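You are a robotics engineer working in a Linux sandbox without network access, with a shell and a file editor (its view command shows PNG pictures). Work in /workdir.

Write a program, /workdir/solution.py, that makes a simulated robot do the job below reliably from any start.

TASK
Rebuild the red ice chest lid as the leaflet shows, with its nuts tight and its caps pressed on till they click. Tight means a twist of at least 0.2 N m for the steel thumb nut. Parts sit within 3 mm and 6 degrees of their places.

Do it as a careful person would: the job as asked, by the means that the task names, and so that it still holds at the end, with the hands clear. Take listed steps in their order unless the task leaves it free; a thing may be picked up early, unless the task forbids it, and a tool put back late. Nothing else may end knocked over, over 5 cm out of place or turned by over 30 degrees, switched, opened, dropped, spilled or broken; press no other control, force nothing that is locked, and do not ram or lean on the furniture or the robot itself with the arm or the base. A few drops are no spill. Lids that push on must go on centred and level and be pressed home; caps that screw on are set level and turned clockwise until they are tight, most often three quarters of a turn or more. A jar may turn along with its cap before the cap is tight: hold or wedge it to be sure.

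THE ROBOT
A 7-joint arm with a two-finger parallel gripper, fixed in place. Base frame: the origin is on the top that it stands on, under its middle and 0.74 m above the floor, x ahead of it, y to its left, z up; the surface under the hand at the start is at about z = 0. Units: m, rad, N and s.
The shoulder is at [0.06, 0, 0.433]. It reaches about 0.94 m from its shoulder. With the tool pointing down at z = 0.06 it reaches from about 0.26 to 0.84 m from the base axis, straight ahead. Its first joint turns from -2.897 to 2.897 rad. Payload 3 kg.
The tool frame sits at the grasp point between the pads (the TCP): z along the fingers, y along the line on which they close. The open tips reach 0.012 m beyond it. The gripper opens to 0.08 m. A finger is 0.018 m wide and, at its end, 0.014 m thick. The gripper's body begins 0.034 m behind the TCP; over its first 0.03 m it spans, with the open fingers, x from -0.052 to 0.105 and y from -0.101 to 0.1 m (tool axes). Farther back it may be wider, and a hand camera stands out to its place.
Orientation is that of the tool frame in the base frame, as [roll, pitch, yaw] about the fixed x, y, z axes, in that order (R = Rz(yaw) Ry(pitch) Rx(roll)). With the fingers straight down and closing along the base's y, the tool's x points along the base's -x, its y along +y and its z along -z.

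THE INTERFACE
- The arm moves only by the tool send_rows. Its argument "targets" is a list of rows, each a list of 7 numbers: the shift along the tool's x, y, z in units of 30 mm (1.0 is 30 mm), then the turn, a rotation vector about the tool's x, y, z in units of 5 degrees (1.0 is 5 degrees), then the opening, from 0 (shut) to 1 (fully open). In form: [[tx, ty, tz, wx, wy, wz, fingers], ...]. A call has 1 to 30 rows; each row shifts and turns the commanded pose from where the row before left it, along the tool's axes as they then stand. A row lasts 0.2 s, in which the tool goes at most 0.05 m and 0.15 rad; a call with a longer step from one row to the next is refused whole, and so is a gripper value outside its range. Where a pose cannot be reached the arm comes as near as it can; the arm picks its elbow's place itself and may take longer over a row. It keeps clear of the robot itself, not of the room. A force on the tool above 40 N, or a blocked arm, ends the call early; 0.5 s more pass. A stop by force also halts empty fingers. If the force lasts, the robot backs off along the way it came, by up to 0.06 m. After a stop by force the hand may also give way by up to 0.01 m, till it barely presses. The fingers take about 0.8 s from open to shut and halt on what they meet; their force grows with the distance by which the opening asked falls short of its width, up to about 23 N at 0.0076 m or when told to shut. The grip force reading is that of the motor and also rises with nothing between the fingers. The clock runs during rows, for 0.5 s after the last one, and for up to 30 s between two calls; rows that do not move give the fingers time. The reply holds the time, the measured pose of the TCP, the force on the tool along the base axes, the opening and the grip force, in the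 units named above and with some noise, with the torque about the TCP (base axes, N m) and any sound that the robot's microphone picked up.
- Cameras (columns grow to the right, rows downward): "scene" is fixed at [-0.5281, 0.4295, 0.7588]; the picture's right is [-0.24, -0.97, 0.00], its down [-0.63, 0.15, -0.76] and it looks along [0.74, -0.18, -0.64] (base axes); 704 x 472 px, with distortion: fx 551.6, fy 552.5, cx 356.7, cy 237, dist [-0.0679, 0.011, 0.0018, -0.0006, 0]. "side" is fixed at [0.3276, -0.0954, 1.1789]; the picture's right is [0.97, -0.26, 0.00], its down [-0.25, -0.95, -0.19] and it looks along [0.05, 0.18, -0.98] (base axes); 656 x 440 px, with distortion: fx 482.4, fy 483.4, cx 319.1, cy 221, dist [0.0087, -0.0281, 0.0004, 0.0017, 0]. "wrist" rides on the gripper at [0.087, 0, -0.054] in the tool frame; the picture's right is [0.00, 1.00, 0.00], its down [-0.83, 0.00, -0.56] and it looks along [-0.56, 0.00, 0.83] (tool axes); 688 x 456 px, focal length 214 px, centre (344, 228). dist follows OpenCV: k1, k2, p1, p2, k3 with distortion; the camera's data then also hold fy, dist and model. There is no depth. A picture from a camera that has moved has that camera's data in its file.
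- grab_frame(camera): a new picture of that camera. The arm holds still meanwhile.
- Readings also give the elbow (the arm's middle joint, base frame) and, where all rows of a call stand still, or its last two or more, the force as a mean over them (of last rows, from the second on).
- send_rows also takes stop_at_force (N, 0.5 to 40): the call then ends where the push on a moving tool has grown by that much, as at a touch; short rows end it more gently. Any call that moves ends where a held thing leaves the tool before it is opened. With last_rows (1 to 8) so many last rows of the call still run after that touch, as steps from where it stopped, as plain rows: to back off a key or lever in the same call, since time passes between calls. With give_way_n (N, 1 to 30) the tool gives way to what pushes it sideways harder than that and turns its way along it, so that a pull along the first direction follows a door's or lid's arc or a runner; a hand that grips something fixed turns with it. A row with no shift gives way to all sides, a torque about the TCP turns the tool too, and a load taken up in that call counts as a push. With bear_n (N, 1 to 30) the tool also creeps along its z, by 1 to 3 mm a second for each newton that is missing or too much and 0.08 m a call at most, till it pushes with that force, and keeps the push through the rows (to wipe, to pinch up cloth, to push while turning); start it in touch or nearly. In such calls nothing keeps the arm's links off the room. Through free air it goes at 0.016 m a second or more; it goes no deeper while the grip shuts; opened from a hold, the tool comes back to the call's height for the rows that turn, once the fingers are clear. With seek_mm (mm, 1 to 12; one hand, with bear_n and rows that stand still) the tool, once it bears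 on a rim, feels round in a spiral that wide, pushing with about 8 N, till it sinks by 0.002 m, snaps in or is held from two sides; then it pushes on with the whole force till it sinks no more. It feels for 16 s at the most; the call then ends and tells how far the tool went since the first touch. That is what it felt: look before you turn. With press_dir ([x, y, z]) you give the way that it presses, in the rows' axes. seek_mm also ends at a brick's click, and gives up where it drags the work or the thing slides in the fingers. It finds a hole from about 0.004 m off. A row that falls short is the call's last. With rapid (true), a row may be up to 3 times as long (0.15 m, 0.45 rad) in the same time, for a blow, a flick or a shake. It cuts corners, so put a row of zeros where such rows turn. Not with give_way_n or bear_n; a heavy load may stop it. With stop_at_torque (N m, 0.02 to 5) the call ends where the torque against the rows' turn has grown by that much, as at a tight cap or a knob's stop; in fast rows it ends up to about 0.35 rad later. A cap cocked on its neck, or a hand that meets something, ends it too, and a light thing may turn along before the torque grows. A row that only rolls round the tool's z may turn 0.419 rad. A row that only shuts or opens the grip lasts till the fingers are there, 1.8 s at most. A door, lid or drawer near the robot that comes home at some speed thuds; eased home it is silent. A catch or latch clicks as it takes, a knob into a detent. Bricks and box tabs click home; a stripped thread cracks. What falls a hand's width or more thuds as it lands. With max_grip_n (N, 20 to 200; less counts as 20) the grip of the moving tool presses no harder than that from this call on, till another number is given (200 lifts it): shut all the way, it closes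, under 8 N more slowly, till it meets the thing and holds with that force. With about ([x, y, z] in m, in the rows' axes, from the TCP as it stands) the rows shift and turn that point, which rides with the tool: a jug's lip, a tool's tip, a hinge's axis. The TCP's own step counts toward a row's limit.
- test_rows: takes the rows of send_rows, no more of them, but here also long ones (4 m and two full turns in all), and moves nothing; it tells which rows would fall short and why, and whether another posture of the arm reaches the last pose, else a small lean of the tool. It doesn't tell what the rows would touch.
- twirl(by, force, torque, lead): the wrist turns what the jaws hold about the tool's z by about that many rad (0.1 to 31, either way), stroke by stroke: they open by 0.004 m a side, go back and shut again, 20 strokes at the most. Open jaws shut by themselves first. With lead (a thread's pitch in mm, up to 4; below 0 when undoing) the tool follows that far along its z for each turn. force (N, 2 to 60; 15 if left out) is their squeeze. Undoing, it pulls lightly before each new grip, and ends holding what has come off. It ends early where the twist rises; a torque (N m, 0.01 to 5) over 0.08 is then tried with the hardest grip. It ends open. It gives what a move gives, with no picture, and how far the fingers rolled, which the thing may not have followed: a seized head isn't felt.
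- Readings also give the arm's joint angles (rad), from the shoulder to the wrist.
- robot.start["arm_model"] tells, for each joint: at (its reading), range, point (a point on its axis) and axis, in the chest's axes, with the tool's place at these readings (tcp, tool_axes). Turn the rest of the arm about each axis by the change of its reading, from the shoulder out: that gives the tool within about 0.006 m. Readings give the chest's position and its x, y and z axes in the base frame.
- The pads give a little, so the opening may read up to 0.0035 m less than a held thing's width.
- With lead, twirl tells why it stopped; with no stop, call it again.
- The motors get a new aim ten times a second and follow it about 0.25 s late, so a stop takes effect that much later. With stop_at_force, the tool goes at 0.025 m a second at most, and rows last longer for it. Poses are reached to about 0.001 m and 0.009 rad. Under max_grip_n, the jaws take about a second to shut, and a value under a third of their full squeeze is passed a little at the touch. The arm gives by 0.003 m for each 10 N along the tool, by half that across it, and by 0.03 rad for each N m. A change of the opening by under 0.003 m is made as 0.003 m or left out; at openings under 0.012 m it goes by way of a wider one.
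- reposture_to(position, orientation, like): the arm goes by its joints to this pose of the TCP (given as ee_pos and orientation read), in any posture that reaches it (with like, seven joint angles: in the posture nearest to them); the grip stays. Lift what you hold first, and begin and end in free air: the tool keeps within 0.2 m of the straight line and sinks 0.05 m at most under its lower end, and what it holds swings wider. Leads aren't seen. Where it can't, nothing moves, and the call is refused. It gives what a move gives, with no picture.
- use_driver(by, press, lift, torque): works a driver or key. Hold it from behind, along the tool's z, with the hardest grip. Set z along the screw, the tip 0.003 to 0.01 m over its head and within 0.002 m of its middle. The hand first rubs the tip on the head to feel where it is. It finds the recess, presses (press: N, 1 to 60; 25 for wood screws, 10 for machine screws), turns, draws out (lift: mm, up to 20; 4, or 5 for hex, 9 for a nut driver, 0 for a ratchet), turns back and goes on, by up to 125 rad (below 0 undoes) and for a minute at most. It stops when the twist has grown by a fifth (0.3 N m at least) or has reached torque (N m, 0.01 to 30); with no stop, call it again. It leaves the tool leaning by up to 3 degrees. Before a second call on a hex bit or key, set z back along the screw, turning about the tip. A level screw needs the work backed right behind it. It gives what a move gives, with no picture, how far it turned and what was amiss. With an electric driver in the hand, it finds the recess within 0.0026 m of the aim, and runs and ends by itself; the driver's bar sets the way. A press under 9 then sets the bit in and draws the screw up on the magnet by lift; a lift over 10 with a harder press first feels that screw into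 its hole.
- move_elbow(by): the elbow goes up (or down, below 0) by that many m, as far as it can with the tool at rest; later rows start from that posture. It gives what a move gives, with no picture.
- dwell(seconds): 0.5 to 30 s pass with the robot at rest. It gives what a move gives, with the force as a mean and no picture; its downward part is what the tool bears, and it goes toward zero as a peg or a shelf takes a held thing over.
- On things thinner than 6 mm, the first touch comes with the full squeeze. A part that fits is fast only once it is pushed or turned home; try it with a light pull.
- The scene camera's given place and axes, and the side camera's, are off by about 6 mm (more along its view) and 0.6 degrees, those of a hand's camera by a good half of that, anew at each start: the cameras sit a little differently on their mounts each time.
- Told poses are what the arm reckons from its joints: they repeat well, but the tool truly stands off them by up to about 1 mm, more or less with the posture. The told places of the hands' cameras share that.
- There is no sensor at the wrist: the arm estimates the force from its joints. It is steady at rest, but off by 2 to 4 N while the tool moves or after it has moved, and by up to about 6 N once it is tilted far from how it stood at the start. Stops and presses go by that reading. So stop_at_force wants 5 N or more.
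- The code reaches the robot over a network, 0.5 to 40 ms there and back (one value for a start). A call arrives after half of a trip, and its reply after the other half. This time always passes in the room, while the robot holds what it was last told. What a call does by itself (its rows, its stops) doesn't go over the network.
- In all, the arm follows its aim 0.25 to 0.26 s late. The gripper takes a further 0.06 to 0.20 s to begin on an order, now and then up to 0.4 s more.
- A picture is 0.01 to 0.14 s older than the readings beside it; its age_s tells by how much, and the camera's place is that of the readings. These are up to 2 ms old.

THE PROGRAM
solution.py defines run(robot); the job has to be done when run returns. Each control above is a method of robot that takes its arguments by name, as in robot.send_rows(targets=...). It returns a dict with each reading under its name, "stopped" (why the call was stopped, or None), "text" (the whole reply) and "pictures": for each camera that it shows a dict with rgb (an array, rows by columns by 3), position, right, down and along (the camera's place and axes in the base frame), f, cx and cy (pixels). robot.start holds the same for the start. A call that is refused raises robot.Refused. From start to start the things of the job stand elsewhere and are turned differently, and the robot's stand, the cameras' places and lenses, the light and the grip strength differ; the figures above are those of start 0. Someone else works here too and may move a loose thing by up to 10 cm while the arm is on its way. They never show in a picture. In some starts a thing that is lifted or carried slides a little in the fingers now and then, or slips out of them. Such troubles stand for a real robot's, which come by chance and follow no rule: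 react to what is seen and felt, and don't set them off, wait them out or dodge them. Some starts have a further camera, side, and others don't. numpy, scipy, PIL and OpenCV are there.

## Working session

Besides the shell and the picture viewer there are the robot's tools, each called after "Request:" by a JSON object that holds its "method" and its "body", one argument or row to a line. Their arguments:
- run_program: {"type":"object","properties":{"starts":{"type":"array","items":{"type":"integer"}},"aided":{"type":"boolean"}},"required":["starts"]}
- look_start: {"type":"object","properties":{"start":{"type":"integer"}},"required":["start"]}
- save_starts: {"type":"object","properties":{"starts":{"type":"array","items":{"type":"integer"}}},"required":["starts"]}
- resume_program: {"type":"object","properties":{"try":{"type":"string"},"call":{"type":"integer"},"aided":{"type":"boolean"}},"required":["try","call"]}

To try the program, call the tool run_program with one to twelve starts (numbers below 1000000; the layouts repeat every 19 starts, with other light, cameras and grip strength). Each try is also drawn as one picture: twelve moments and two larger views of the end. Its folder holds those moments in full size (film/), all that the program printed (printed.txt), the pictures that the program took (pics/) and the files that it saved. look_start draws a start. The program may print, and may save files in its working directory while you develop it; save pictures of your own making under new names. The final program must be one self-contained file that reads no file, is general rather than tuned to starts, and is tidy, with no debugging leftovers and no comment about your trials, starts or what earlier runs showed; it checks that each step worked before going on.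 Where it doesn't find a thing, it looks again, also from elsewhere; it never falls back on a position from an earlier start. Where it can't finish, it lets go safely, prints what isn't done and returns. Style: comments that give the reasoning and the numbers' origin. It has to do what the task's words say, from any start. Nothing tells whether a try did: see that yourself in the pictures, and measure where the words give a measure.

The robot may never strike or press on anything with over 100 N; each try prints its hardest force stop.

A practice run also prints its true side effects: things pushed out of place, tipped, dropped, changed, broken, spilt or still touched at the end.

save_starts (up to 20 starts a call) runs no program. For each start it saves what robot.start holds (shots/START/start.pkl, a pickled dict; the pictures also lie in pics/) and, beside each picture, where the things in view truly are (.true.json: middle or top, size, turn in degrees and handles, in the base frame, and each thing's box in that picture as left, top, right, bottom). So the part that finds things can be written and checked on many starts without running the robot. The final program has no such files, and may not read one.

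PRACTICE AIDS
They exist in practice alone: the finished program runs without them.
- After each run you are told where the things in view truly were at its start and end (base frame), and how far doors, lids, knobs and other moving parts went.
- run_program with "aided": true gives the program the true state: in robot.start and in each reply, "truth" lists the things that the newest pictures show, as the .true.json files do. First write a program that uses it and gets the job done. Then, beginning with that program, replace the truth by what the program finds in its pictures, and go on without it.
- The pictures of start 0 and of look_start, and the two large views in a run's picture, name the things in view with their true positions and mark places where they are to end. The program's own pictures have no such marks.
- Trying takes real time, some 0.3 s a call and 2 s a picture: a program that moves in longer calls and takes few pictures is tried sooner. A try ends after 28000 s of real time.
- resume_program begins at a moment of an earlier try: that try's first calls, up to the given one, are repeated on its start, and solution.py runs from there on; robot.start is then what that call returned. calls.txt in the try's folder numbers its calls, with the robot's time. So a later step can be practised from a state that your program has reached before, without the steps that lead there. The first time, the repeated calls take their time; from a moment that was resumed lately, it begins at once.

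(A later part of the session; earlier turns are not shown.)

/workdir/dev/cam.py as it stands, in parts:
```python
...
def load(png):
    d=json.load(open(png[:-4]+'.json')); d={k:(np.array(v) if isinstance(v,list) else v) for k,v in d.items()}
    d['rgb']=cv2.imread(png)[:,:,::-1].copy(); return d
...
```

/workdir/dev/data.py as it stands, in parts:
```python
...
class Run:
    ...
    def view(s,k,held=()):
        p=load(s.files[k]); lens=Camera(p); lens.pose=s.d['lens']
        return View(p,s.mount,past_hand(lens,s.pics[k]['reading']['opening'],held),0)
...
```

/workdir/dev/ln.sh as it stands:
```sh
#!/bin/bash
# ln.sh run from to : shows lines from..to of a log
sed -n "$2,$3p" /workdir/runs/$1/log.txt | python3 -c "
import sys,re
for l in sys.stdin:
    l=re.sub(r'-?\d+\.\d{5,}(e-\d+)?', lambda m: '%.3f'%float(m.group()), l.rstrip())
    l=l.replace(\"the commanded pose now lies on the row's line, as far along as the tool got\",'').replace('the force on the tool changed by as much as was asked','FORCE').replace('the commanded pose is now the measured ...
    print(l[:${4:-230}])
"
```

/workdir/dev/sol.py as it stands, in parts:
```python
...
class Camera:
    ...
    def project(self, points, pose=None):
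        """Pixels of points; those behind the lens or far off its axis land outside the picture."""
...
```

```bash
cd /workdir; bash dev/ln.sh 022_start7 1150 1203 250; grep -n "hardest" runs/022_start10/log.txt | head -2 | cut -c1-300;  grep -n "limit" runs/022_start13/log.txt | cut -c1-200
```

```text
739 t936 repo [0.447,-0.43,0.079] -> [0.4466,-0.4296,0.0791] F [-0.7,-0.4,-2.0] T [0.1,0.04,0.02] op 0.0177 35.0 q [-0.83,0.73,0,2.04,0.01,0.37,-0.32]
   inhand [ 0.2  0.2 -0.8] yaw -0.0 tilt 0
740 t937 rows [0,0,35.0,0,0,0,0,2] -> [0.4469,-0.4299,0.044] F [0,1.1,-2.3] T [-0.13,0.04,0.02] op 0.0177 34.8
   inhand [ 0.1 -0.5 -0.9] yaw -0.0 tilt 0
741 t939 rows [0,0,16.0,0,0,0,0,6] 6 -> [0.4471,-0.4298,0.0292] F [0,1.3,2.1] T [-0.14,0.18,0.06] op 0.0177 35.0
   inhand [ 0.8  0.1 -0.7] yaw -0.0 tilt 0
742 t940 rows [0,0,0,0,0,0,23.4,1] -> [0.4472,-0.4299,0.0291] F [-0.54,1.29,1.35] T [-0.2,-0.16,0.01] op 0.0238 0.0
   inhand [ 0.9  0.2 -0.8] yaw -0.0 tilt 0
743 t941 rows [0,0,-51.0,0,0,0,23.4,3] -> [0.447,-0.4294,0.0792] F [0,-0.9,-0.9] T [0.05,-0.01,-0.07] op 0.0238 0.1
744 t943 rows [0,0,0,0,0,0,31.4,1] -> [0.4469,-0.4295,0.0792] F [-0.14,-0.72,-1.71] T [0.06,-0.01,-0.07] op 0.0317 0.0
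745 t944 repo [0.446,-0.429,0.103] -> [0.4465,-0.429,0.1032] F [-0.1,1.5,-1.7] T [-0.19,0.07,0.08] op 0.0317 0.1 q [-0.83,0.67,-0.01,2.06,0.01,0.41,-0.32]
746 grab_frame pic 184
# inspect [('liner',0.73,108)] [0.19 0.4  0.  ]
747 t944 rows [0,0.4,40,0,0,0.1,31.4,2] -> [0.4469,-0.4294,0.0644] F [0,-0.1,-0.4] T [-0.02,-0.05,-0.14] op 0.0317 0.1
748 t946 rows [0,0,35.0,0,0,0,31.4,2] 6 -> [0.4473,-0.4294,0.0292] F [-0.9,-0.1,0.9] T [-0.04,-0.12,0.05] op 0.0317 0.0
749 t947 rows [0,0,0,0,0,0,0,1] 200 -> [0.4467,-0.4284,0.0293] F [-1.0,0.15,2.64] T [-0.14,-0.12,0.02] op 0.0219 0.1 <<stops so far: 1,the hardest at 40 N | stopped in row 1: the force on the tool passed its limit at 40 N (the readings are from after
750 t948 rows [0,0,0,0,0,0,31.4,1] -> [0.4467,-0.4285,0.0292] F [-1.6,1.69,-0.34] T [-0.15,-0.12,0.01] op 0.031 0.1 <<stops so far: 1,the hardest at 40 N>>
##  the fingers closed to 22 mm on the liner; trying again
751 t950 rows [0,0,-75.0,0,0,0,31.4,4] -> [0.4466,-0.4284,0.1041] F [-2.9,0.3,-1.6] T [-0.16,-0.33,-0.01] op 0.031 0.0 <<stops so far: 1,the hardest at 40 N>>
752 t951 rows [0,0,0,0,0,0,80,1] -> [0.4466,-0.4285,0.1041] F [-2.76,0.3,-1.41] T [-0.17,-0.31,-0.01] op 0.08 0.1 <<stops so far: 1,the hardest at 40 N>>
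753 t953 repo [0.424,-0.429,0.138] -> [0.4248,-0.4294,0.1371] F [-1.1,0.3,-0.8] T [-0.05,-0.04,0.05] op 0.08 0.1 q [-0.87,0.56,0,2.14,0,0.44,-0.87] <<stops so far: 1,the hardest at 40 N>>
754 grab_frame pic 185
755 t956 repo [0.446,-0.407,0.138] -> [0.4465,-0.4065,0.1374] F [-0.8,-0.1,-1.1] T [-0.11,-0.07,0.06] op 0.08 0.1 q [-0.78,0.56,-0.02,2.15,0.02,0.44,0.75] <<stops so far: 1,the hardest at 40 N>>
756 grab_frame pic 186
757 t961 repo [0.43,-0.401,0.097] -> [0.4305,-0.3999,0.0975] F [-0.7,0.9,-0.9] T [-0.11,-0.05,0.09] op 0.08 0.1 q [-0.61,0.67,-0.24,2.33,-0.32,-0.2,-2.55] <<stops so far: 1,the hardest at 40 N>>
758 grab_frame pic 187
# search [ 0.45 -0.43  0.  ] 3 [('liner',[0.445,-0.427],0.85)]
759 t966 rows [0,0,0,0,0,0,31.4,1] -> [0.4306,-0.4,0.0975] F [-0.62,0.81,-0.92] T [-0.1,-0.04,0.08] op 0.0312 0.1 <<stops so far: 1,the hardest at 40 N>>
760 t968 repo [0.445,-0.427,0.104] -> [0.4446,-0.427,0.1032] F [-1.8,0.1,-1.2] T [-0.08,-0.12,-0.05] op 0.0312 0.0 q [-0.84,0.66,0.01,2.07,-0.01,0.41,-3.45] <<stops so far: 1,the hardest at 40 N>>
761 grab_frame pic 188
# inspect [('liner',0.67,89)] [ 1.57 -0.32  0.  ]
762 t969 rows [1.5,-0.5,40,0,0,0.2,31.4,2] -> [0.4466,-0.4272,0.0639] F [-0.3,1.0,-0.1] T [-0.13,-0.04,0.08] op 0.0312 0.1 <<stops so far: 1,the hardest at 40 N>>
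763 t971 rows [0,0,35.0,0,0,0,31.4,2] 6 -> [0.4463,-0.4274,0.0293] F [-1.3,1.4,0.2] T [-0.04,0.03,0.03] op 0.0312 0.1 <<stops so far: 1,the hardest at 40 N | stopped in row 2: FORCE; >>
764 t972 rows [0,0,0.8,0,0,0,31.4,1] 9.0 -> [0.4464,-0.4276,0.0293] F [-1.4,1.2,2.9] T [-0.03,0.01,-0.01] op 0.0312 0.1 <<stops so far: 1,the hardest at 40 N>>
765 grab_frame pic 189
# last look 0.58 52 [ 2.68 -1.68  0.  ]
766 t974 rows [0,0,-75.0,0,0,0,31.4,4] -> [0.446,-0.4273,0.1034] F [0.1,1.3,-1.6] T [-0.18,0.06,-0.04] op 0.0312 0.0 <<stops so far: 1,the hardest at 40 N>>
767 t974 rows [0,0,0,0,0,0,31.4,1] -> [0.4464,-0.4274,0.1033] F [0.02,1.18,-1.31] T [-0.18,0.05,-0.06] op 0.0312 0.0 <<stops so far: 1,the hardest at 40 N>>
768 t975 repo [0.446,-0.427,0.104] -> [0.4462,-0.4277,0.1033] F [-1.2,-0.1,-1.2] T [-0.08,0,-0.04] op 0.0312 0.1 q [-0.85,0.67,0.01,2.07,-0.02,0.41,-3.44] <<stops so far: 1,the hardest at 40 N>>
769 grab_frame pic 190
# inspect [('liner',0.61,86)] [ 1.34 -0.64  0.  ]
770 t976 rows [1.5,-0.1,40,0,0,0,31.4,2] -> [0.4475,-0.4277,0.0639] F [-0.8,0.2,0.5] T [-0.13,0.02,0.05] op 0.0312 0.1 <<stops so far: 1,the hardest at 40 N>>
771 t978 rows [0,0,35.0,0,0,0,31.4,2] 6 -> [0.4473,-0.4281,0.0293] F [-1.6,1.1,1.3] T [0.01,-0.18,0.09] op 0.0312 0.0 <<stops so far: 1,the hardest at 40 N>>
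772 t979 rows [0,0,0,0,0,0,0,1] 200 -> [0.4473,-0.4279,0.0293] F [-1.62,1.5,2.75] T [0.26,0.12,0.07] op 0.0177 35.2 <<stops so far: 2,the hardest at 40 N | stopped in row 1: the force on the tool passed its limit at 40 N (the readings are from after 
773 t980 rows [0,0,-50,0,0,0,0,3] -> [0.4474,-0.4276,0.0796] F [-0.6,0.4,-1.6] T [-0.06,-0.08,-0.01] op 0.0173 35.2 <<stops so far: 2,the hardest at 40 N>>
   inhand [-0.7 -0.3 12.8] yaw 0.0 tilt 0
774 t985 repo [0.106,-0.399,0.135] -> [0.1054,-0.4,0.1354] F [0.1,0.6,-1.7] T [-0.09,-0.04,0.01] op 0.0173 34.7 q [-1.44,0.31,-0.02,2.68,0.02,0.15,-1.13] <<stops so far: 2,the hardest at 40 N>>
   inhand [ 0.2 -0.  12.6] yaw 0.1 tilt 0
775 t986 repo [0.106,-0.399,0.105] -> [0.1055,-0.3995,0.1052] F [-0.9,1.3,-2.2] T [-0.09,-0.07,0.15] op 0.0173 35.5 q [-1.44,0.41,-0.01,2.65,0.02,0.07,-1.13] <<stops so far: 2,the hardest at 40 N>>
   inhand [-0.5  0.7 12.4] yaw -0.4 tilt 0
776 grab_frame pic 191
# shell 0.0 0 [0. 0. 0. 0.] [ 2.5   2.5   0.5  17.45]
777 t987 rows [0,0,0,0,0,0,0,1] -> [0.1054,-0.3994,0.1053] F [-0.94,1.21,-2.28] T [-0.07,-0.11,0.14] op 0.0173 35.0 <<stops so far: 2,the hardest at 40 N>>
   inhand [-0.6  0.7 12.5] yaw -0.4 tilt 0
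941:604 t917 send_rows [0.1, -0.0, 20.6, 0.0, -0.0, -0.0, 0.0, 11] 25 -> [0.2961, -0.1825, 0.0596] F [-1.0, -1.5, 0.8] T [0.18, 0.1, -0.05] op 0.0 0.0 <<heard: snap | stops so far: 1, the hardest at 40 N | stopped in row 9: the force on the tool passed its limit at 40 N (the readings are from after 
943:605 t918 send_rows [-0.2, -0.0, -10.4, 0.3, -0.0, 0.1, 0.0, 1] -> [0.2956, -0.1822, 0.0699] F [0.4, -1.0, -0.2] T [0.02, 0.19, -0.19] op 0.0 0.1 <<stops so far: 1, the hardest at 40 N>>
160:125 t256 send_rows [15.2, -58.0, -0.0, 0.0, -0.0, 0.0, 0.0, 13] 15 -> [0.5561, 0.0293, 0.0414] F [0.2, 1.0, 0.2] T [-0.05, -0.08, -0.02] op 0.0 0.0 <<stops so far: 1, the hardest at 40 N | stopped
212:171 t341 send_rows [-20.9, -56.3, -0.0, 0.0, 0.0, 0.0, 0.0, 13] 15 -> [0.5925, -0.014, 0.0415] F [0.0, 0.1, -0.2] T [-0.02, 0.03, 0.03] op 0.0 0.0 <<stops so far: 2, the hardest at 40 N | stopped 
229:186 t367 send_rows [4.9, -59.8, -0.0, -0.0, -0.0, -0.0, 0.0, 13] 15 -> [0.5868, -0.0111, 0.0417] F [1.6, -0.1, -0.2] T [0.12, 0.06, 0.06] op 0.0 0.0 <<stops so far: 3, the hardest at 40 N | stoppe
1422:984 t1516 send_rows [-0.0, 0.0, 35.0, 0.0, 0.0, 0.0, 31.4, 2] 6 -> [0.2878, -0.3456, 0.0289] F [0.2, -1.6, 0.2] T [0.12, -0.09, -0.03] op 0.0315 0.1 <<stops so far: 4, the hardest at 40 N | stopp
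```

View /workdir/runs/022_start7/film.png

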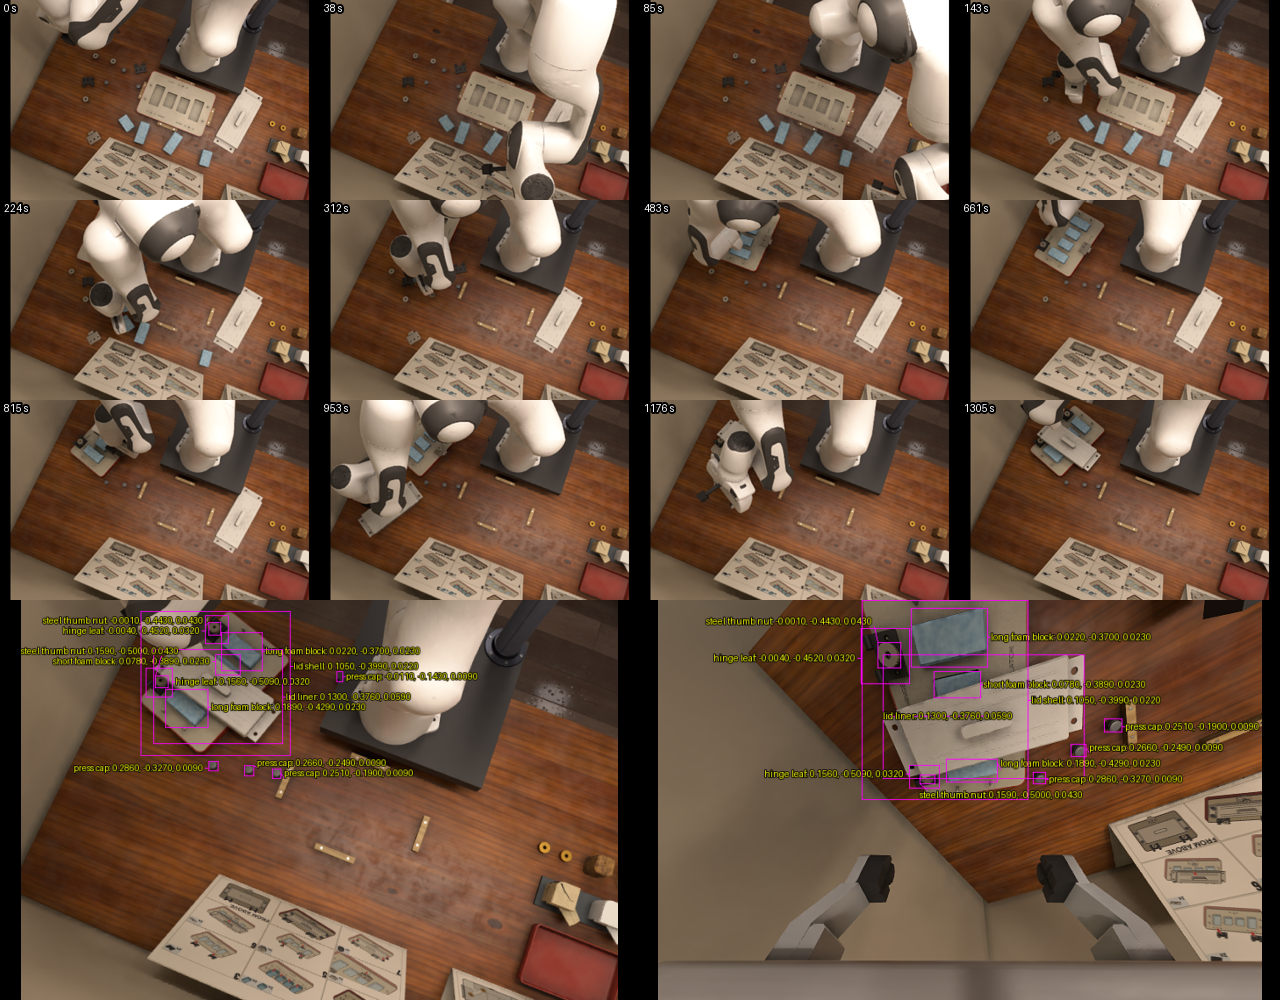

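```bash
cd /workdir; bash dev/ln.sh 022_start13 1415 1428 250; echo; bash dev/ln.sh 022_start13 150 166 250; echo; grep -n "=====\|## " runs/022_start10/log.txt | cut -c1-100; bash dev/ln.sh 022_start10 930 946 250
```

```text
   inhand [ 0.7 -0.3  3.4] yaw 0.3 tilt 0
979 t1511 rows [0,0,-46.0,0,0,0,23.4,3] -> [0.2882,-0.3456,0.0796] F [0,-0.8,-0.8] T [-0.01,-0.05,-0.09] op 0.0235 0.0 <<stops so far: 3,the hardest at 40 N>>
980 t1512 rows [0,0,0,0,0,0,31.4,1] -> [0.2883,-0.3457,0.0795] F [-0.11,-0.59,-0.71] T [-0.05,-0.05,-0.1] op 0.0315 0.1 <<stops so far: 3,the hardest at 40 N>>
981 t1513 repo [0.288,-0.346,0.104] -> [0.2884,-0.3457,0.1039] F [0.5,-0.5,-0.9] T [0.06,0,-0.18] op 0.0315 0.1 q [-0.97,0.43,-0.01,2.62,0.01,0.09,-0.2] <<stops so far: 3,the hardest at 40 N>>
982 grab_frame pic 154
# inspect [('liner',0.78,102)] [-0.57 -0.15  0.  ]
983 t1514 rows [0.3,-0.5,40,0,0,0.3,31.4,2] -> [0.2876,-0.3462,0.0636] F [0.6,0.2,1.5] T [-0.04,0.06,-0.15] op 0.0315 0.0 <<stops so far: 3,the hardest at 40 N>>
984 t1516 rows [0,0,35.0,0,0,0,31.4,2] 6 -> [0.2878,-0.3456,0.0289] F [0.2,-1.6,0.2] T [0.12,-0.09,-0.03] op 0.0315 0.1 <<stops so far: 4,the hardest at 40 N | stopped in row 2: the force on the tool passed its limit at 40 N (the readings are from af
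985 t1517 rows [-0.4,-0.4,0.4,-0.1,-0.1,-0.1,31.4,1] 9.0 -> [0.2878,-0.346,0.029] F [0,-1.3,0.5] T [0.08,-0.12,0.01] op 0.0315 0.0 <<stops so far: 4,the hardest at 40 N>>
986 t1518 rows [0,0,0,0,0,0,0,1] 200 -> [0.2876,-0.3467,0.0288] F [-0.4,-0.83,1.06] T [0.3,0.06,-0.02] op 0.0176 37.2 <<stops so far: 4,the hardest at 40 N>>
987 t1519 rows [0,0,-50,0,0,0,0,3] -> [0.2877,-0.3461,0.0786] F [0.8,-0.6,-1.2] T [0.02,-0.1,-0.01] op 0.0176 37.0 <<stops so far: 4,the hardest at 40 N>>
   inhand [ 0.3 -0.4 -0.7] yaw 0.8 tilt 0
988 t1523 repo [0.439,-0.071,0.135] -> [0.439,-0.0701,0.1343] F [0.9,-3.1,-0.3] T [0.27,0.02,-0.05] op 0.0176 37.1 q [-0.17,0.29,-0.01,2.73,0.02,0.13,0.62] <<stops so far: 4,the hardest at 40 N>>
   inhand [-0.1  0.1 -1. ] yaw 0.4 tilt 0

117 t241 repo [0.601,-0.17,0.097] -> [0.6009,-0.1708,0.0968] F [-0.4,0.2,-1.2] T [0.05,-0.06,-0.08] op 0.0798 0.0 q [-0.71,0.71,0.35,2.11,0.36,0.34,1.32]
118 grab_frame pic 34
# search [ 0.65 -0.09  0.  ] 3 [('long foam',[0.66,-0.097],0.74),('short foam',[0.714,-0.109],0.59)]
119 t247 rows [0,0,0,0,0,0,0,1] -> [0.601,-0.1703,0.0966] F [-0.2,0.56,-1.15] T [0.03,0,-0.07] op 0.0 28.4
120 t250 repo [0.549,0.056,0.117] -> [0.549,0.0561,0.1179] F [0.3,-2.1,-0.1] T [0.32,-0.08,0.03] op 0.0 29.5 q [0.12,0.49,-0.01,2.38,0.01,0.27,-0.41]
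121 grab_frame pic 35
# inspect [('long foam',0.94,90),('short foam',0.62,48)] [-0.68  0.24  0.  ]
122 t251 rows [0.5,0.5,51.0,0,0,0,0,3] -> [0.5492,0.0558,0.0669] F [-1.1,-0.6,0.7] T [0.1,-0.13,0.11] op 0.0 28.8
123 t253 rows [0,0,20,0,0,0,0,1] 8 -> [0.549,0.0559,0.0468] F [0.1,0.5,-0.3] T [-0.05,-0.01,0.01] op 0.0 28.8
124 t254 rows [0,0,6.0,0,0,0,0,3] -> [0.5484,0.0557,0.0409] F [-2.7,-1.2,4.8] T [0.14,-0.23,-0.01] op 0.0 28.7
125 t256 rows [15.2,-58.0,0,0,0,0,0,13] 15 -> [0.5561,0.0293,0.0414] F [0.2,1.0,0.2] T [-0.05,-0.08,-0.02] op 0.0 0.0 <<stops so far: 1,the hardest at 40 N | stopped in row 8: the force on the tool passed its limit at 40 N (the readings are from afte
126 t257 rows [0,0,-75.0,0,0,0,0,5] -> [0.5557,0.0293,0.1163] F [-1.7,-0.2,-1.7] T [0.03,-0.16,-0.03] op 0.0 0.1 <<stops so far: 1,the hardest at 40 N>>
127 t259 rows [0,0,0,0,0,0,80,1] -> [0.5559,0.0293,0.1162] F [-1.62,-0.25,-1.64] T [0.03,-0.14,-0.02] op 0.08 0.1 <<stops so far: 1,the hardest at 40 N>>
128 t260 repo [0.533,0.031,0.138] -> [0.5332,0.0314,0.1377] F [1.8,0,0.6] T [0.16,0.08,0.02] op 0.08 0.0 q [0.06,0.4,0.01,2.46,-0.01,0.28,-0.44] <<stops so far: 1,the hardest at 40 N>>
129 grab_frame pic 36
130 t262 repo [0.554,-0.101,0.093] -> [0.5535,-0.101,0.0936] F [-0.1,-0.7,-0.7] T [0.1,0.08,0.06] op 0.08 0.1 q [-0.31,0.68,-0.06,2.06,0.91,0.92,0.45] <<stops so far: 1,the hardest at 40 N>>
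131 grab_frame pic 37

54:# ===== long foam cpu 25
94:# ===== short foam cpu 27
133:# ===== short foam cpu 29
170:# ===== long foam cpu 30
229:# ===== hinge cpu 35
270:# ===== hinge cpu 36
317:# ===== latch cpu 38
356:# ===== nut cpu 40
453:# ===== nut cpu 44
595:# ===== nut cpu 47
734:# ===== liner cpu 49
792:##  the shell was not found again; trying again
875:# ===== cap cpu 74
912:# ===== cap cpu 77
949:# ===== cap cpu 80
992:# ===== cap cpu 82
993:##  no cap was found; trying again
599 t912 rows [0.1,0,14.0,0,0,0,0,5] 6 -> [0.2962,-0.1821,0.0545] F [0.7,-2.1,3.2] T [0.1,0.24,0.12] op 0.0165 39.0 <<stopped in row 5: FORCE; >>
   inhand [-0.3  1.1 -0.6] yaw -20.5 tilt 0
# down [0.06 0.25 0.9 ]
# down [0.06 0.25 0.9 ]
# down [0.06 0.25 0.9 ]
# down [0.06 0.25 0.9 ]
600 t913 rows [0,0,0,0,0,0,23.5,1] -> [0.2962,-0.1821,0.0546] F [0.7,-2.01,2.72] T [0.14,0.23,0.1] op 0.0235 0.0
   inhand [-0.2  1.1  2.5] yaw -20.5 tilt 0
601 t913 rows [-0.1,0,-15.5,0,0,0,23.5,1] -> [0.2956,-0.1819,0.0696] F [-0.1,-2.0,-0.7] T [0.22,0.09,-0.19] op 0.0235 0.1
602 t914 rows [0,0,0,0,0,0,0,1] -> [0.2958,-0.1821,0.0697] F [-0.19,-1.94,-0.43] T [0.18,0.05,-0.18] op 0.0 30.4
603 t915 rows [-0.5,0,0,0,0,0,0,1] -> [0.2958,-0.182,0.0697] F [0.1,-2.0,-0.2] T [0.18,0.09,-0.18] op 0.0 30.2
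604 t917 rows [0.1,0,20.6,0,0,0,0,11] 25 -> [0.2961,-0.1825,0.0596] F [-1.0,-1.5,0.8] T [0.18,0.1,-0.05] op 0.0 0.0 <<heard: snap | stops so far: 1,the hardest at 40 N | stopped in row 9: the force on the tool passed its limit at 40 N (the readings a
# pressed [ 0.08 -0.6   0.6 ]
605 t918 rows [-0.2,0,-10.4,0.3,0,0.1,0,1] -> [0.2956,-0.1822,0.0699] F [0.4,-1.0,-0.2] T [0.02,0.19,-0.19] op 0.0 0.1 <<stops so far: 1,the hardest at 40 N>>
606 t919 rows [0,0,0,0,0,0,23.5,1] -> [0.2956,-0.1822,0.0698] F [0.24,-0.91,-0.16] T [0,0.18,-0.2] op 0.024 0.0 <<stops so far: 1,the hardest at 40 N>>
607 t920 rows [-0.6,1.3,-33.6,0,0,0,23.5,2] -> [0.2946,-0.1818,0.1036] F [1.4,-0.9,0.4] T [0.09,0.24,-0.11] op 0.024 0.1 <<stops so far: 1,the hardest at 40 N>>
608 grab_frame pic 82
```

```bash
cd /workdir; bash dev/ln.sh 022_start9 58 112 230; echo;  grep -n "#" runs/022_start6/log.txt | grep -v "hardship\|study\|# down\|# turn" | cut -c1-400 | awk '/can be reached/{c++} c<4' | sed -n '1,12p;90,200p'
```

```text
# hardship cap 0.2
# hardship cap 0.2
39 t85 rows [0,0,0,0,0,0,38.0,1] -> [-0.0805,0.4654,0.2147] F [-1.28,1.78,-0.67] T [-0.22,0.11,0.01] op 0.0384 0.0
40 t87 repo [0.191,0.321,0.117] -> [0.1908,0.3211,0.1166] F [-1.9,-0.2,-1.1] T [-0.17,0.16,0.14] op 0.0384 0.0 q [1.1,0.45,0.06,2.41,0.04,0.91,-0.03]
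41 t89 repo [0.215,0.1,0.076] -> [0.2146,0.1003,0.0762] F [-1.9,-0.3,1.5] T [-0.07,0.2,-0.12] op 0.0384 0.1 q [0.26,0.47,0.15,2.79,0.17,0.63,0.08]
42 grab_frame pic 14
# inspect [('nut',0.91,82),('cap',0.46,23)] [-0.02 -1.65  0.  ]
43 t90 rows [0.2,-1.6,40.2,0,0,0,38.0,2] -> [0.1877,0.0935,0.0469] F [-1.1,0.1,1.4] T [0,0.07,0.1] op 0.0384 0.0
44 t92 rows [0,0,35.0,0,0,0,38.0,2] 6 -> [0.1642,0.0891,0.0211] F [-2.8,0.1,-0.2] T [-0.06,-0.13,0.29] op 0.0384 0.0
45 t93 rows [0,0,0,0,0,0,0,1] 200 -> [0.1649,0.0898,0.0212] F [-2.25,-0.46,-0.15] T [-0.09,-0.15,0.17] op 0.0 20.5
46 t94 rows [0,0,0,0,0,0,38.0,1] -> [0.1649,0.0898,0.0211] F [-2.12,-0.6,-0.09] T [-0.08,-0.14,0.16] op 0.038 0.1
##  the fingers closed to 0 mm on the nut; trying again
47 t95 rows [0,0,-75.0,0,0,0,38.0,4] -> [0.2142,0.0985,0.0761] F [-2.1,-0.5,-0.7] T [-0.04,-0.01,-0.12] op 0.038 0.0
48 t96 rows [0,0,0,0,0,0,80,1] -> [0.2144,0.0985,0.0762] F [-2.14,-0.41,-0.76] T [-0.07,-0.03,-0.12] op 0.08 0.0
49 t98 repo [0.303,0.089,0.093] -> [0.3024,0.0884,0.0928] F [-2.1,-0.1,0.7] T [-0.18,-0.03,-0.09] op 0.08 0.0 q [0.09,0.44,0.14,2.63,0.14,0.76,0.11]
50 grab_frame pic 15
51 repo {'position': [0.183,0.089,0.137],'like': [0.142,0.175,0.105,2.991,-2.469,0.029,-0.427],'orientation': [3.142,0,0.0]} REFUSED it found no way there; nothing moved
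52 t104 rows [-131.6,65.4,-72.4,60,-33.9,-167.3,80,28] -> [0.1846,0.0901,0.1373] F [-0.8,1.9,-1.1] T [-0.02,0.11,0.13] op 0.08 0.1
53 grab_frame pic 16
54 t109 repo [0.222,0.194,0.089] -> [0.2219,0.1941,0.0889] F [-0.7,0.2,0.0] T [0.05,0.37,0.14] op 0.08 0.1 q [1.0,0.45,-0.07,2.63,-0.06,0.76,-0.06]
55 t110 repo [0.222,0.194,0.059] -> [0.222,0.1944,0.0578] F [-1.1,0.6,0.8] T [-0.34,-0.04,0.22] op 0.08 0.2 q [1.0,0.56,-0.06,2.59,-0.06,0.7,-0.05]
56 grab_frame pic 17
# search [0.16 0.09 0.  ] 3 [('nut',[0.142,-0.003],0.79)]
# ===== long foam cpu 32
57 t118 rows [0,0,0,0,0,0,0,1] -> [0.2219,0.1943,0.0581] F [-1.05,0.56,0.89] T [-0.34,-0.03,0.21] op 0.0 23.5
58 t120 repo [0.173,0.425,0.118] -> [0.1731,0.4241,0.1178] F [0,0.7,-0.1] T [-0.05,0.02,0.17] op 0.0 23.4 q [1.27,0.42,0.02,2.55,-0.05,0.18,-0.04]
59 grab_frame pic 18
# inspect [('long foam',0.97,93),('short foam',0.72,56)] [-0.38  1.09  0.  ]
60 t121 rows [-1.0,0.6,51.0,0,0,0,0,3] -> [0.173,0.4251,0.0663] F [-2.2,-0.3,-0.2] T [-0.1,-0.24,0.22] op 0.0 23.5
61 t123 rows [0,0,20,0,0,0,0,1] 8 -> [0.173,0.4251,0.0464] F [-1.3,2.0,0.3] T [-0.11,-0.13,0.36] op 0.0 23.4
62 t125 rows [0,0,6.0,0,0,0,0,4] -> [0.173,0.4256,0.0415] F [-2.4,-1.4,2.8] T [0.08,-0.06,0.32] op 0.0 23.4
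63 t128 rows [49.2,34.3,0,0,0,0,0,13] 15 -> [0.1306,0.3831,0.0404] F [-1.6,1.5,-0.3] T [-0.06,0.05,0.24] op 0.0 23.3
64 t129 rows [0,0,-75.0,0,0,0,0,5] -> [0.131,0.3824,0.1161] F [-1.8,1.0,-0.8] T [-0.17,-0.18,0.04] op 0.0 23.3
65 t131 rows [0,0,0,0,0,0,80,1] -> [0.1311,0.3825,0.1159] F [-1.74,1.07,-0.62] T [-0.18,-0.18,0.04] op 0.0797 0.0
66 t133 repo [0.211,0.415,0.163] -> [0.211,0.4151,0.1632] F [-1.6,0,-0.7] T [-0.27,-0.12,0.11] op 0.0797 0.1 q [1.22,0.28,0,2.58,-0.01,0.29,1.23]
67 grab_frame pic 19
68 t136 repo [0.163,0.464,0.163] -> [0.1626,0.4637,0.1627] F [-1.2,1.2,0.6] T [0,-0.13,0.18] op 0.0797 0.2 q [1.32,0.34,0.03,2.47,-0.04,0.34,-0.19]
69 grab_frame pic 20
70 t141 repo [0.162,0.359,0.123] -> [0.1622,0.3596,0.1234] F [-2.5,1.1,0.4] T [0.01,-0.05,0.07] op 0.0797 0.1 q [1.24,0.32,0.03,2.76,-0.1,0.06,-3.34]
71 grab_frame pic 21
# search [0.16 0.42 0.  ] 3 [('long foam',[0.17,0.425],0.89)]
72 t147 rows [0,0,0,0,0,0,0,1] -> [0.1622,0.3596,0.1233] F [-2.24,1.14,0.39] T [0,-0.03,0.06] op 0.0 22.8
73 t148 repo [0.17,0.425,0.118] -> [0.171,0.4251,0.1174] F [-2.3,0.1,0.8] T [-0.09,-0.11,0.16] op 0.0 23.0 q [1.34,0.42,-0.02,2.55,0.04,0.18,-2.72]
74 grab_frame pic 22
# inspect [('long foam',0.9,86),('short foam',0.64,50)] [-0.5  -0.48  0.  ]
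75 t149 rows [-0.7,-0.1,51.0,0,0,0,0,3] -> [0.1694,0.4247,0.0665] F [-1.7,1.1,-0.7] T [-0.28,-0.2,0.22] op 0.0 23.4
76 t151 rows [0,0,20,0,0,0,0,1] 8 -> [0.1701,0.4252,0.0464] F [-1.6,0.4,-0.1] T [-0.06,-0.15,0.27] op 0.0 23.5
77 t152 rows [0,0,6.0,0,0,0,0,4] -> [0.1696,0.4254,0.0411] F [-1.8,-0.2,2.9] T [-0.08,-0.1,0.37] op 0.0 23.6
78 t155 rows [-59.8,-5.1,0,0,0,0,0,13] 15 -> [0.1278,0.3823,0.0411] F [-1.1,-0.1,-0.4] T [0.06,0.07,0.19] op 0.0 23.2
79 t157 rows [0,0,-75.0,0,0,0,0,5] -> [0.1275,0.3817,0.1156] F [-0.5,1.3,-0.8] T [-0.26,0.29,0.0] op 0.0 23.4
80 t158 rows [0,0,0,0,0,0,80,1] -> [0.1275,0.3819,0.1155] F [-0.58,1.23,-0.56] T [-0.25,0.27,0.0] op 0.08 0.1
81 t160 repo [0.159,0.365,0.163] -> [0.159,0.3648,0.1628] F [-2.3,-0.2,-0.4] T [-0.17,-0.07,0.04] op 0.08 0.1 q [1.25,0.17,0.04,2.78,-0.03,0.2,-3.39]
82 grab_frame pic 23
83 t163 repo [0.11,0.414,0.163] -> [0.1099,0.4145,0.1626] F [-1.1,-0.4,-0.2] T [0.14,-0.16,0.07] op 0.08 0.0 q [1.5,0.24,-0.04,2.66,0.03,0.25,-1.71]
84 grab_frame pic 24

45:# survey 13 [('liner', [0.251, 0.369], 0.8), ('long foam', [0.415, 0.126], 0.87), ('short foam', [0.409, 0.234], 0.85), ('long foam', [0.415, 0.006], 0.83), ('short foam', [0.424, -0.1], 0.76), ('latch', [0.568, -0.262], 0.84), ('hinge', [0.326, -0.213], 0.78), ('hinge', [0.456, -0.272], 0.72), ('hinge', [0.665, 0.354], 0.46), ('latch', [0.617, 0.364], 0.46), ('hinge', [0.483, 0.338], 0.44), ('
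56:# site [-0.36 -0.27] 180.0
75:# inspect [('liner', 0.65, 106)] [-2.25  0.78  0.  ]
79:# last look 0.58 53 [-1.32  0.15  0.  ]
104:# shell 0.94 250 [-0.64 -0.07 -0.01  0.45] [0.07 0.08 0.09 0.84]
129:# follow 0.92 492 [-0.54  0.03] 0.15536087760574266
130:# ===== long foam cpu 38
137:# inspect [('long foam', 0.95, 91), ('short foam', 0.73, 57)] [0.28 1.21 0.  ]
141:# last look 0.86 73 [-0.08  0.29  0.  ]
150:# shell 0.98 188 [-0.94  0.    0.09 -2.02] [0.1  0.11 0.09 1.03]
165:# pressed [ 0.23  0.14 -0.5 ]
170:# verify long foam 0.95 70 [-0.63 -1.18] 0.08001577233554383
882:# search [-0.12  0.17  0.  ] 3 []
```

```bash
cd /workdir; for s in 1 2 9 10 11 13 15; do echo "== $s"; grep -n " 15 -> \|# search" runs/022_start$s/log.txt | grep -v "0\.0, 1\] 15" | grep -A1 "0.0, 1[0-9]\] 15 ->\|0.0, [2-9][0-9]\] 15 ->\|0.0, [7-9]\] 15 ->" | sed 's/-0.0,/0,/g; s/ 0.0,/0,/g' | cut -c1-200; done
```

```text
== 1
199:126 t209 send_rows [-6.0, 119.9, 0, 0, 0,0,0, 24] 15 -> [0.5422, -0.3934, 0.0402] F [-1.6, -1.4, 2.0] T [0.06, -0.23, 0.08] op 0.0 13.7 
208:# search [ 0.47 -0.44  0.  ] 3 [('long foam', [0.457, -0.45], 0.9)]
== 2
263:155 t225 send_rows [11.9, 75.7, -47.3,0,0,0,0, 19] 15 -> [0.8248, -0.0984, 0.0288] F [0.4, 2.9, 4.7] T [-0.2, 0.26, -0.02] op 0.0 19.2 
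275:# search [ 0.88 -0.04  0.  ] 3 [('hinge', [0.85, -0.094], 0.8)]
== 9
89:63 t128 send_rows [49.2, 34.3,0,0, 0,0,0, 13] 15 -> [0.1306, 0.3831, 0.0404] F [-1.6, 1.5, -0.3] T [-0.06, 0.05, 0.24] op 0.0 23.3 
98:# search [0.16 0.42 0.  ] 3 [('long foam', [0.17, 0.425], 0.89)]
106:78 t155 send_rows [-59.8, -5.1,0,0, 0,0,0, 13] 15 -> [0.1278, 0.3823, 0.0411] F [-1.1, -0.1, -0.4] T [0.06, 0.07, 0.19] op 0.0 23.2 
115:# search [0.16 0.41 0.  ] 3 [('long foam', [0.155, 0.414], 0.92)]
--
266:175 t291 send_rows [57.9, -15.6, 0,0, 0,0,0, 12] 15 -> [0.3413, 0.3939, 0.0409] F [-2.9, 0.9, 0.3] T [-0.15, -0.06, 0.07] op 0.0001 0.1 <<stops so far: 1>>
275:# search [0.31 0.42 0.  ] 3 [('long foam', [0.308, 0.431], 0.89)]
283:190 t326 send_rows [-0.3, -145.9, 0, 0,0,0,0, 30] 15 -> [0.435, 0.3563, 0.0404] F [-1.3, -0.1, 0.7] T [0.09, 0.05, 0.09] op 0.0 22.7 <<stops so far: 1>>
284:191 t328 send_rows [-0.1, -34.1, 0, 0,0,0,0, 7] 15 -> [0.4653, 0.3391, 0.04] F [-2.7, 1.0, 0.2] T [-0.05, -0.03, 0.13] op 0.0 22.7 <<stops so far: 1>>
293:# search [0.35 0.41 0.  ] 3 [('long foam', [0.341, 0.415], 0.87)]
301:206 t360 send_rows [61.9, 132.2,0,0, 0,0,0, 30] 15 -> [0.4829, 0.3802, 0.0403] F [-3.1, 1.2, -0.7] T [-0.33, -0.21, 0.25] op 0.0 22.3 <<stops so far: 1>>
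302:207 t362 send_rows [14.5, 30.8,0,0, 0,0,0, 7] 15 -> [0.5156, 0.3712, 0.0399] F [-1.8, -1.2, 0.3] T [-0.05, 0.04, 0.14] op 0.0 22.5 <<stops so far: 1>>
311:# search [0.38 0.41 0.  ] 3 [('long foam', [0.368, 0.413], 0.89)]
== 10
179:107 t169 send_rows [87.8, 81.8,0,0,0,0,0, 25] 15 -> [0.4329, -0.597, 0.0401] F [2.3,0, 0.4] T [0.11, 0.39, 0.05] op 0.0 30.6 
188:# search [ 0.52 -0.6   0.  ] 3 [('long foam', [0.495, -0.6], 0.82)]
== 11
== 13
57:34 t76 send_rows [48.9, -34.7, 0,0, 0, 0,0, 13] 15 -> [0.5321, 0.0057, 0.0405] F [1.3, -0.6, 0.7] T [0.15, 0.07, 0.05] op 0.0 27.3 
66:# search [0.54 0.05 0.  ] 3 [('long foam', [0.549, 0.056], 0.86)]
74:49 t109 send_rows [129.4, -75.8, 0,0,0, 0,0, 30] 15 -> [0.6406, -0.1755, 0.0408] F [-0.1, 2.3, -0.4] T [-0.22, 0.03, -0.03] op 0.0 25.4 
75:50 t111 send_rows [25.9, -15.2, 0,0,0, 0,0, 6] 15 -> [0.6403, -0.2055, 0.0408] F [0.7, -1.6, -0.7] T [0.21, 0.12, 0.11] op 0.0 25.7 
--
92:65 t141 send_rows [44.5, 40.3,0,0,0, 0,0, 12] 15 -> [0.5857, -0.0262, 0.0406] F [1.3, -0.1, 0.2] T [0.02, 0.1, 0.06] op 0.0 28.1 
101:# search [ 0.63 -0.04  0.  ] 3 [('long foam', [0.628, -0.037], 0.84)]
109:80 t170 send_rows [55.3, -23.3, 0,0,0, 0,0, 12] 15 -> [0.6283, -0.0972, 0.0407] F [1.3, 2.1, 1.2] T [-0.11, 0.15, 0.1] op 0.0 29.1 
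118:# search [ 0.63 -0.05  0.  ] 3 [('long foam', [0.632, -0.06], 0.88)]
126:95 t195 send_rows [-59.9, 3.0,0,0,0,0,0, 13] 15 -> [0.6315, -0.1209, 0.0407] F [-0.7, -0.6, 1.7] T [0.04, 0.04, 0.11] op 0.0 29.0 
135:# search [ 0.63 -0.08  0.  ] 3 [('long foam', [0.636, -0.077], 0.86), ('cap', [0.598, -0.078], 0.48), ('cap', [0.609, -0.093], 0.43)]
143:110 t226 send_rows [-47.4, 36.8,0,0,0, 0,0, 12] 15 -> [0.6801, -0.1184, 0.0411] F [-2.8, -0.2, 2.3] T [0.05, -0.27, -0.02] op 0.0 28.5 
152:# search [ 0.65 -0.09  0.  ] 3 [('long foam', [0.66, -0.097], 0.74), ('short foam', [0.714, -0.109], 0.59)]
160:125 t256 send_rows [15.2, -58.0, 0,0, 0,0,0, 13] 15 -> [0.5561, 0.0293, 0.0414] F [0.2, 1.0, 0.2] T [-0.05, -0.08, -0.02] op 0.0 0.0 <<stops so far: 1, the hardest at 40 N | stopped in row 8: the 
169:# search [0.55 0.04 0.  ] 3 [('long foam', [0.554, 0.048], 0.86)]
177:140 t284 send_rows [48.9, -34.7, 0, 0,0,0,0, 13] 15 -> [0.5686, -0.0096, 0.041] F [-0.7, -0.3, 1.6] T [0.13, -0.04, 0.05] op 0.0 28.2 <<stops so far: 1, the hardest at 40 N>>
186:# search [0.56 0.03 0.  ] 3 [('long foam', [0.561, 0.039], 0.78)]
195:156 t315 send_rows [59.4, -100.7, -27.0, 0, 0,0,0, 25] 15 -> [0.6114, -0.0616, 0.0444] F [-1.5, -0.2, -1.1] T [0.04, -0.13, 0.07] op 0.0 28.7 <<stops so far: 1, the hardest at 40 N>>
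204:# search [0.58 0.01 0.  ] 3 [('long foam', [0.579, 0.006], 0.88)]
212:171 t341 send_rows [-20.9, -56.3, 0,0,0,0,0, 13] 15 -> [0.5925, -0.014, 0.0415] F [0.0, 0.1, -0.2] T [-0.02, 0.03, 0.03] op 0.0 0.0 <<stops so far: 2, the hardest at 40 N | stopped in row 7: the f
221:# search [ 0.59 -0.    0.  ] 3 [('long foam', [0.583, 0.005], 0.87)]
229:186 t367 send_rows [4.9, -59.8, 0, 0, 0, 0,0, 13] 15 -> [0.5868, -0.0111, 0.0417] F [1.6, -0.1, -0.2] T [0.12, 0.06, 0.06] op 0.0 0.0 <<stops so far: 3, the hardest at 40 N | stopped in row 5: the
238:# search [ 0.59 -0.01  0.  ] 3 [('long foam', [0.584, 0.001], 0.89)]
246:201 t396 send_rows [34.7, 48.9, 0,0,0,0,0, 12] 15 -> [0.5413, 0.0443, 0.0409] F [-0.7, -0.5, 4.7] T [0.13, -0.14, 0.01] op 0.0 25.7 <<stops so far: 3, the hardest at 40 N>>
255:# search [0.57 0.01 0.  ] 3 [('long foam', [0.574, 0.015], 0.88)]
484:350 t604 send_rows [54.5, 24.2, -6.5,0, 0, 0,0, 12] 15 -> [0.8456, -0.1226, 0.0252] F [0.5, -1.3, 0.7] T [0.01, 0.06, 0.06] op 0.0 28.4 <<stops so far: 3, the hardest at 40 N>>
498:# search [ 0.87 -0.08  0.  ] 3 [('hinge', [0.871, -0.103], 0.8)]
== 15
141:85 t154 send_rows [46.4, 99.5, -48.5, 0,0,0,0, 24] 15 -> [0.7837, -0.1554, 0.0456] F [0.0, -0.3, 0.8] T [-0.06, 0.09, 0.12] op 0.0 0.0 
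151:# search [ 0.85 -0.11  0.  ] 3 [('short foam', [0.857, -0.117], 0.87), ('cap', [0.856, -0.186], 0.77)]
159:101 t187 send_rows [70.1, -95.5, -18.8,0,0, 0,0, 24] 15 -> [0.7598, -0.1787, 0.0437] F [0.5, 0.7, -1.5] T [0.04, 0.12, 0.03] op 0.0 21.4 
168:# search [ 0.83 -0.13  0.  ] 3 [('short foam', [0.848, -0.127], 0.88), ('cap', [0.856, -0.186], 0.79), ('cap', [0.765, -0.152], 0.75)]
217:139 t253 send_rows [32.5, 50.5, 0, 0, 0,0,0, 13] 15 -> [0.4713, 0.0712, 0.0408] F [0.3, 0.5, 1.6] T [0.16, 0.02, 0.03] op 0.0 27.3 
226:# search [0.51 0.08 0.  ] 3 [('long foam', [0.506, 0.083], 0.93)]
```

```bash
cd /workdir; cat dev/data.py | head -60; cat dev/mont.py; ls runs/022_start11/pics | head -5; python3 - <<'EOF'
import pickle
s=pickle.load(open('/workdir/runs/022_start11/state.pkl','rb'))
for i in range(52,60):
    print(i,[ (t['name'],t['centre'],t['yaw'],t['tilt'],t.get('size')) for t in s['pics'][i]['truth'] if 'nut' in t['name']])
print(s['pics'][52]['truth'][0])
EOF
```

```text
import sys,pickle,glob,time; sys.path.insert(0,'/workdir/dev')
from sol import *
from cam import save,load
np.set_printoptions(suppress=True,precision=2,linewidth=170)
KIND={'long foam block':'long foam','short foam block':'short foam','lid liner':'liner','hinge leaf':'hinge','latch catch':'latch','steel thumb nut':'nut','press cap':'cap'}
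def survey(run):
    d=pickle.load(open(run+'/survey.pkl','rb')); V=[]; T={}
    for p,tr,op,pose in d['log']:
        lens=Camera(p); lens.pose=d['lens']; V.append(View(p,d['mount'],past_hand(lens,op),0))
        for t in tr or []: T[(t['name'],tuple(np.round(t['centre'],2)))]=t
    d['views']=V; d['truth']=list(T.values())
    b=Bench(); b.settle(d['shell'],V,np.log(d['deck'][0]/d['deck'][1])); d['bench']=b
    return d
def tool_pose(r):
    T=shift(*r['ee_pos']); T[:3,:3]=Rotation.from_euler('xyz',r['orientation']).as_matrix(); return T
class Run:
    def __init__(s,name):
        s.dir='/workdir/runs/'+name; s.name=name; s.d=pickle.load(open(s.dir+'/state.pkl','rb')); s.pics=s.d['pics']
        s.files=sorted(glob.glob(s.dir+'/pics/*_wrist.png'),key=lambda f:int(f.split('/')[-1].split('_')[0]))[1:]
        s.mount=s.d['mount']; s.deck=s.d['deck']
    def view(s,k,held=()):
        p=load(s.files[k]); lens=Camera(p); lens.pose=s.d['lens']
        return View(p,s.mount,past_hand(lens,s.pics[k]['reading']['opening'],held),0)
    def tool(s,k): return tool_pose(s.pics[k]['reading'])
    def truth(s,k): return [t for t in s.pics[k]['truth'] or [] if t['name'] in KIND]
def true_pose(t):
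    kind=KIND[t['name']]; b=Part(kind,np.eye(4)).box()
    return shift(*t['centre'][:2],t['foot_top_z'][0])@turn(z=t['yaw']*DEG)@shift(-b.frame[0,3],-b.frame[1,3],0)
import sys
from PIL import Image
def mont(fs,out,cols=2,scale=1.0):
    ims=[Image.open(f).convert('RGB') for f in fs]
    w,h=int(ims[0].width*scale),int(ims[0].height*scale)
    W=Image.new('RGB',(cols*w,-(-len(ims)//cols)*h))
    for i,im in enumerate(ims): W.paste(im.resize((w,h),Image.LANCZOS),((i%cols)*w,(i//cols)*h))
    W.save(out)
if __name__=='__main__':
    mont(sys.argv[4:],sys.argv[1],int(sys.argv[2]),float(sys.argv[3]))
000_scene.json
000_scene.png
000_side.json
000_side.png
000_wrist.json
52 [('steel thumb nut', [0.435, 0.044, 0.043], 36.0, 0, [0.025, 0.025, 0.018]), ('steel thumb nut', [0.521, -0.082, 0.041], -133.0, 138, [0.025, 0.025, 0.018]), ('steel thumb nut', [0.746, -0.111, 0.009], 160.0, 0, [0.025, 0.025, 0.018])]
53 [('steel thumb nut', [0.435, 0.044, 0.043], 36.0, 0, [0.025, 0.025, 0.018]), ('steel thumb nut', [0.521, -0.082, 0.041], -133.0, 138, [0.025, 0.025, 0.018]), ('steel thumb nut', [0.746, -0.111, 0.009], 160.0, 0, [0.025, 0.025, 0.018])]
54 [('steel thumb nut', [0.435, 0.044, 0.043], 36.0, 0, [0.025, 0.025, 0.018]), ('steel thumb nut', [0.521, -0.082, 0.041], -133.0, 138, [0.025, 0.025, 0.018]), ('steel thumb nut', [0.746, -0.111, 0.009], 160.0, 0, [0.025, 0.025, 0.018])]
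55 [('steel thumb nut', [0.435, 0.044, 0.043], 36.0, 0, [0.025, 0.025, 0.018]), ('steel thumb nut', [0.521, -0.082, 0.041], -133.0, 138, [0.025, 0.025, 0.018]), ('steel thumb nut', [0.746, -0.111, 0.009], 160.0, 0, [0.025, 0.025, 0.018])]
56 [('steel thumb nut', [0.435, 0.044, 0.043], 36.0, 0, [0.025, 0.025, 0.018]), ('steel thumb nut', [0.521, -0.082, 0.041], -133.0, 138, [0.025, 0.025, 0.018]), ('steel thumb nut', [0.702, -0.112, 0.009], 2.0, 180, [0.025, 0.025, 0.018])]
57 [('steel thumb nut', [0.435, 0.044, 0.043], 36.0, 0, [0.025, 0.025, 0.018]), ('steel thumb nut', [0.521, -0.082, 0.041], -133.0, 138, [0.025, 0.025, 0.018]), ('steel thumb nut', [0.702, -0.112, 0.009], 2.0, 180, [0.025, 0.025, 0.018])]
58 [('steel thumb nut', [0.435, 0.044, 0.043], 36.0, 0, [0.025, 0.025, 0.018]), ('steel thumb nut', [0.521, -0.082, 0.041], -133.0, 138, [0.025, 0.025, 0.018]), ('steel thumb nut', [0.702, -0.112, 0.009], 2.0, 180, [0.025, 0.025, 0.018])]
59 [('steel thumb nut', [0.435, 0.044, 0.043], 36.0, 0, [0.025, 0.025, 0.018]), ('steel thumb nut', [0.521, -0.082, 0.041], -133.0, 138, [0.025, 0.025, 0.018]), ('steel thumb nut', [0.702, -0.112, 0.009], 2.0, 180, [0.025, 0.025, 0.018])]
{'name': 'long foam block', 'centre': [0.377, -0.007, 0.023], 'size': [0.041, 0.09, 0.03], 'yaw': 134.0, 'tilt': 0, 'foot_top_z': [0.008, 0.038]}
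```

```bash
cd /workdir/dev; sed -i "s/past_hand(lens,s.pics\[k\]\['reading'\]\['opening'\],held)/past_hand(lens,s.pics[k]['reading']['opening'])/" data.py; cat > crops.py <<'EOF'
from data import *
def crop(v,c,half=0.04,size=300):
    p=v.project(np.array([c]))[0]; d=np.linalg.norm(v.eye-c); r=half*214/d*1.1
    M=np.array([[size/2/r,0,size/2-p[0]*size/2/r],[0,size/2/r,size/2-p[1]*size/2/r]])
    return cv2.warpAffine(v.rgb.astype(np.uint8),M,(size,size),flags=cv2.INTER_CUBIC)
if __name__=='__main__':
    rows=[]
    for run,ks,c in (('022_start11',(52,53,54,59),(0.521,-0.082,0.041)),('022_start11',(56,57,58,55),(0.702,-0.112,0.009)),('022_start15',(87,88,89,90),(0.432,-0.275,0.012)),('022_start2',(48,49,50,51),(0.55,-0.207,0.012))):
        R=Run(run); rows.append(np.hstack([crop(R.view(k),np.array(c)) for k in ks]))
    cv2.imwrite('/tmp/a.png',np.vstack(rows)[...,::-1])
EOF
python3 crops.py
```

```text
(no output)
```

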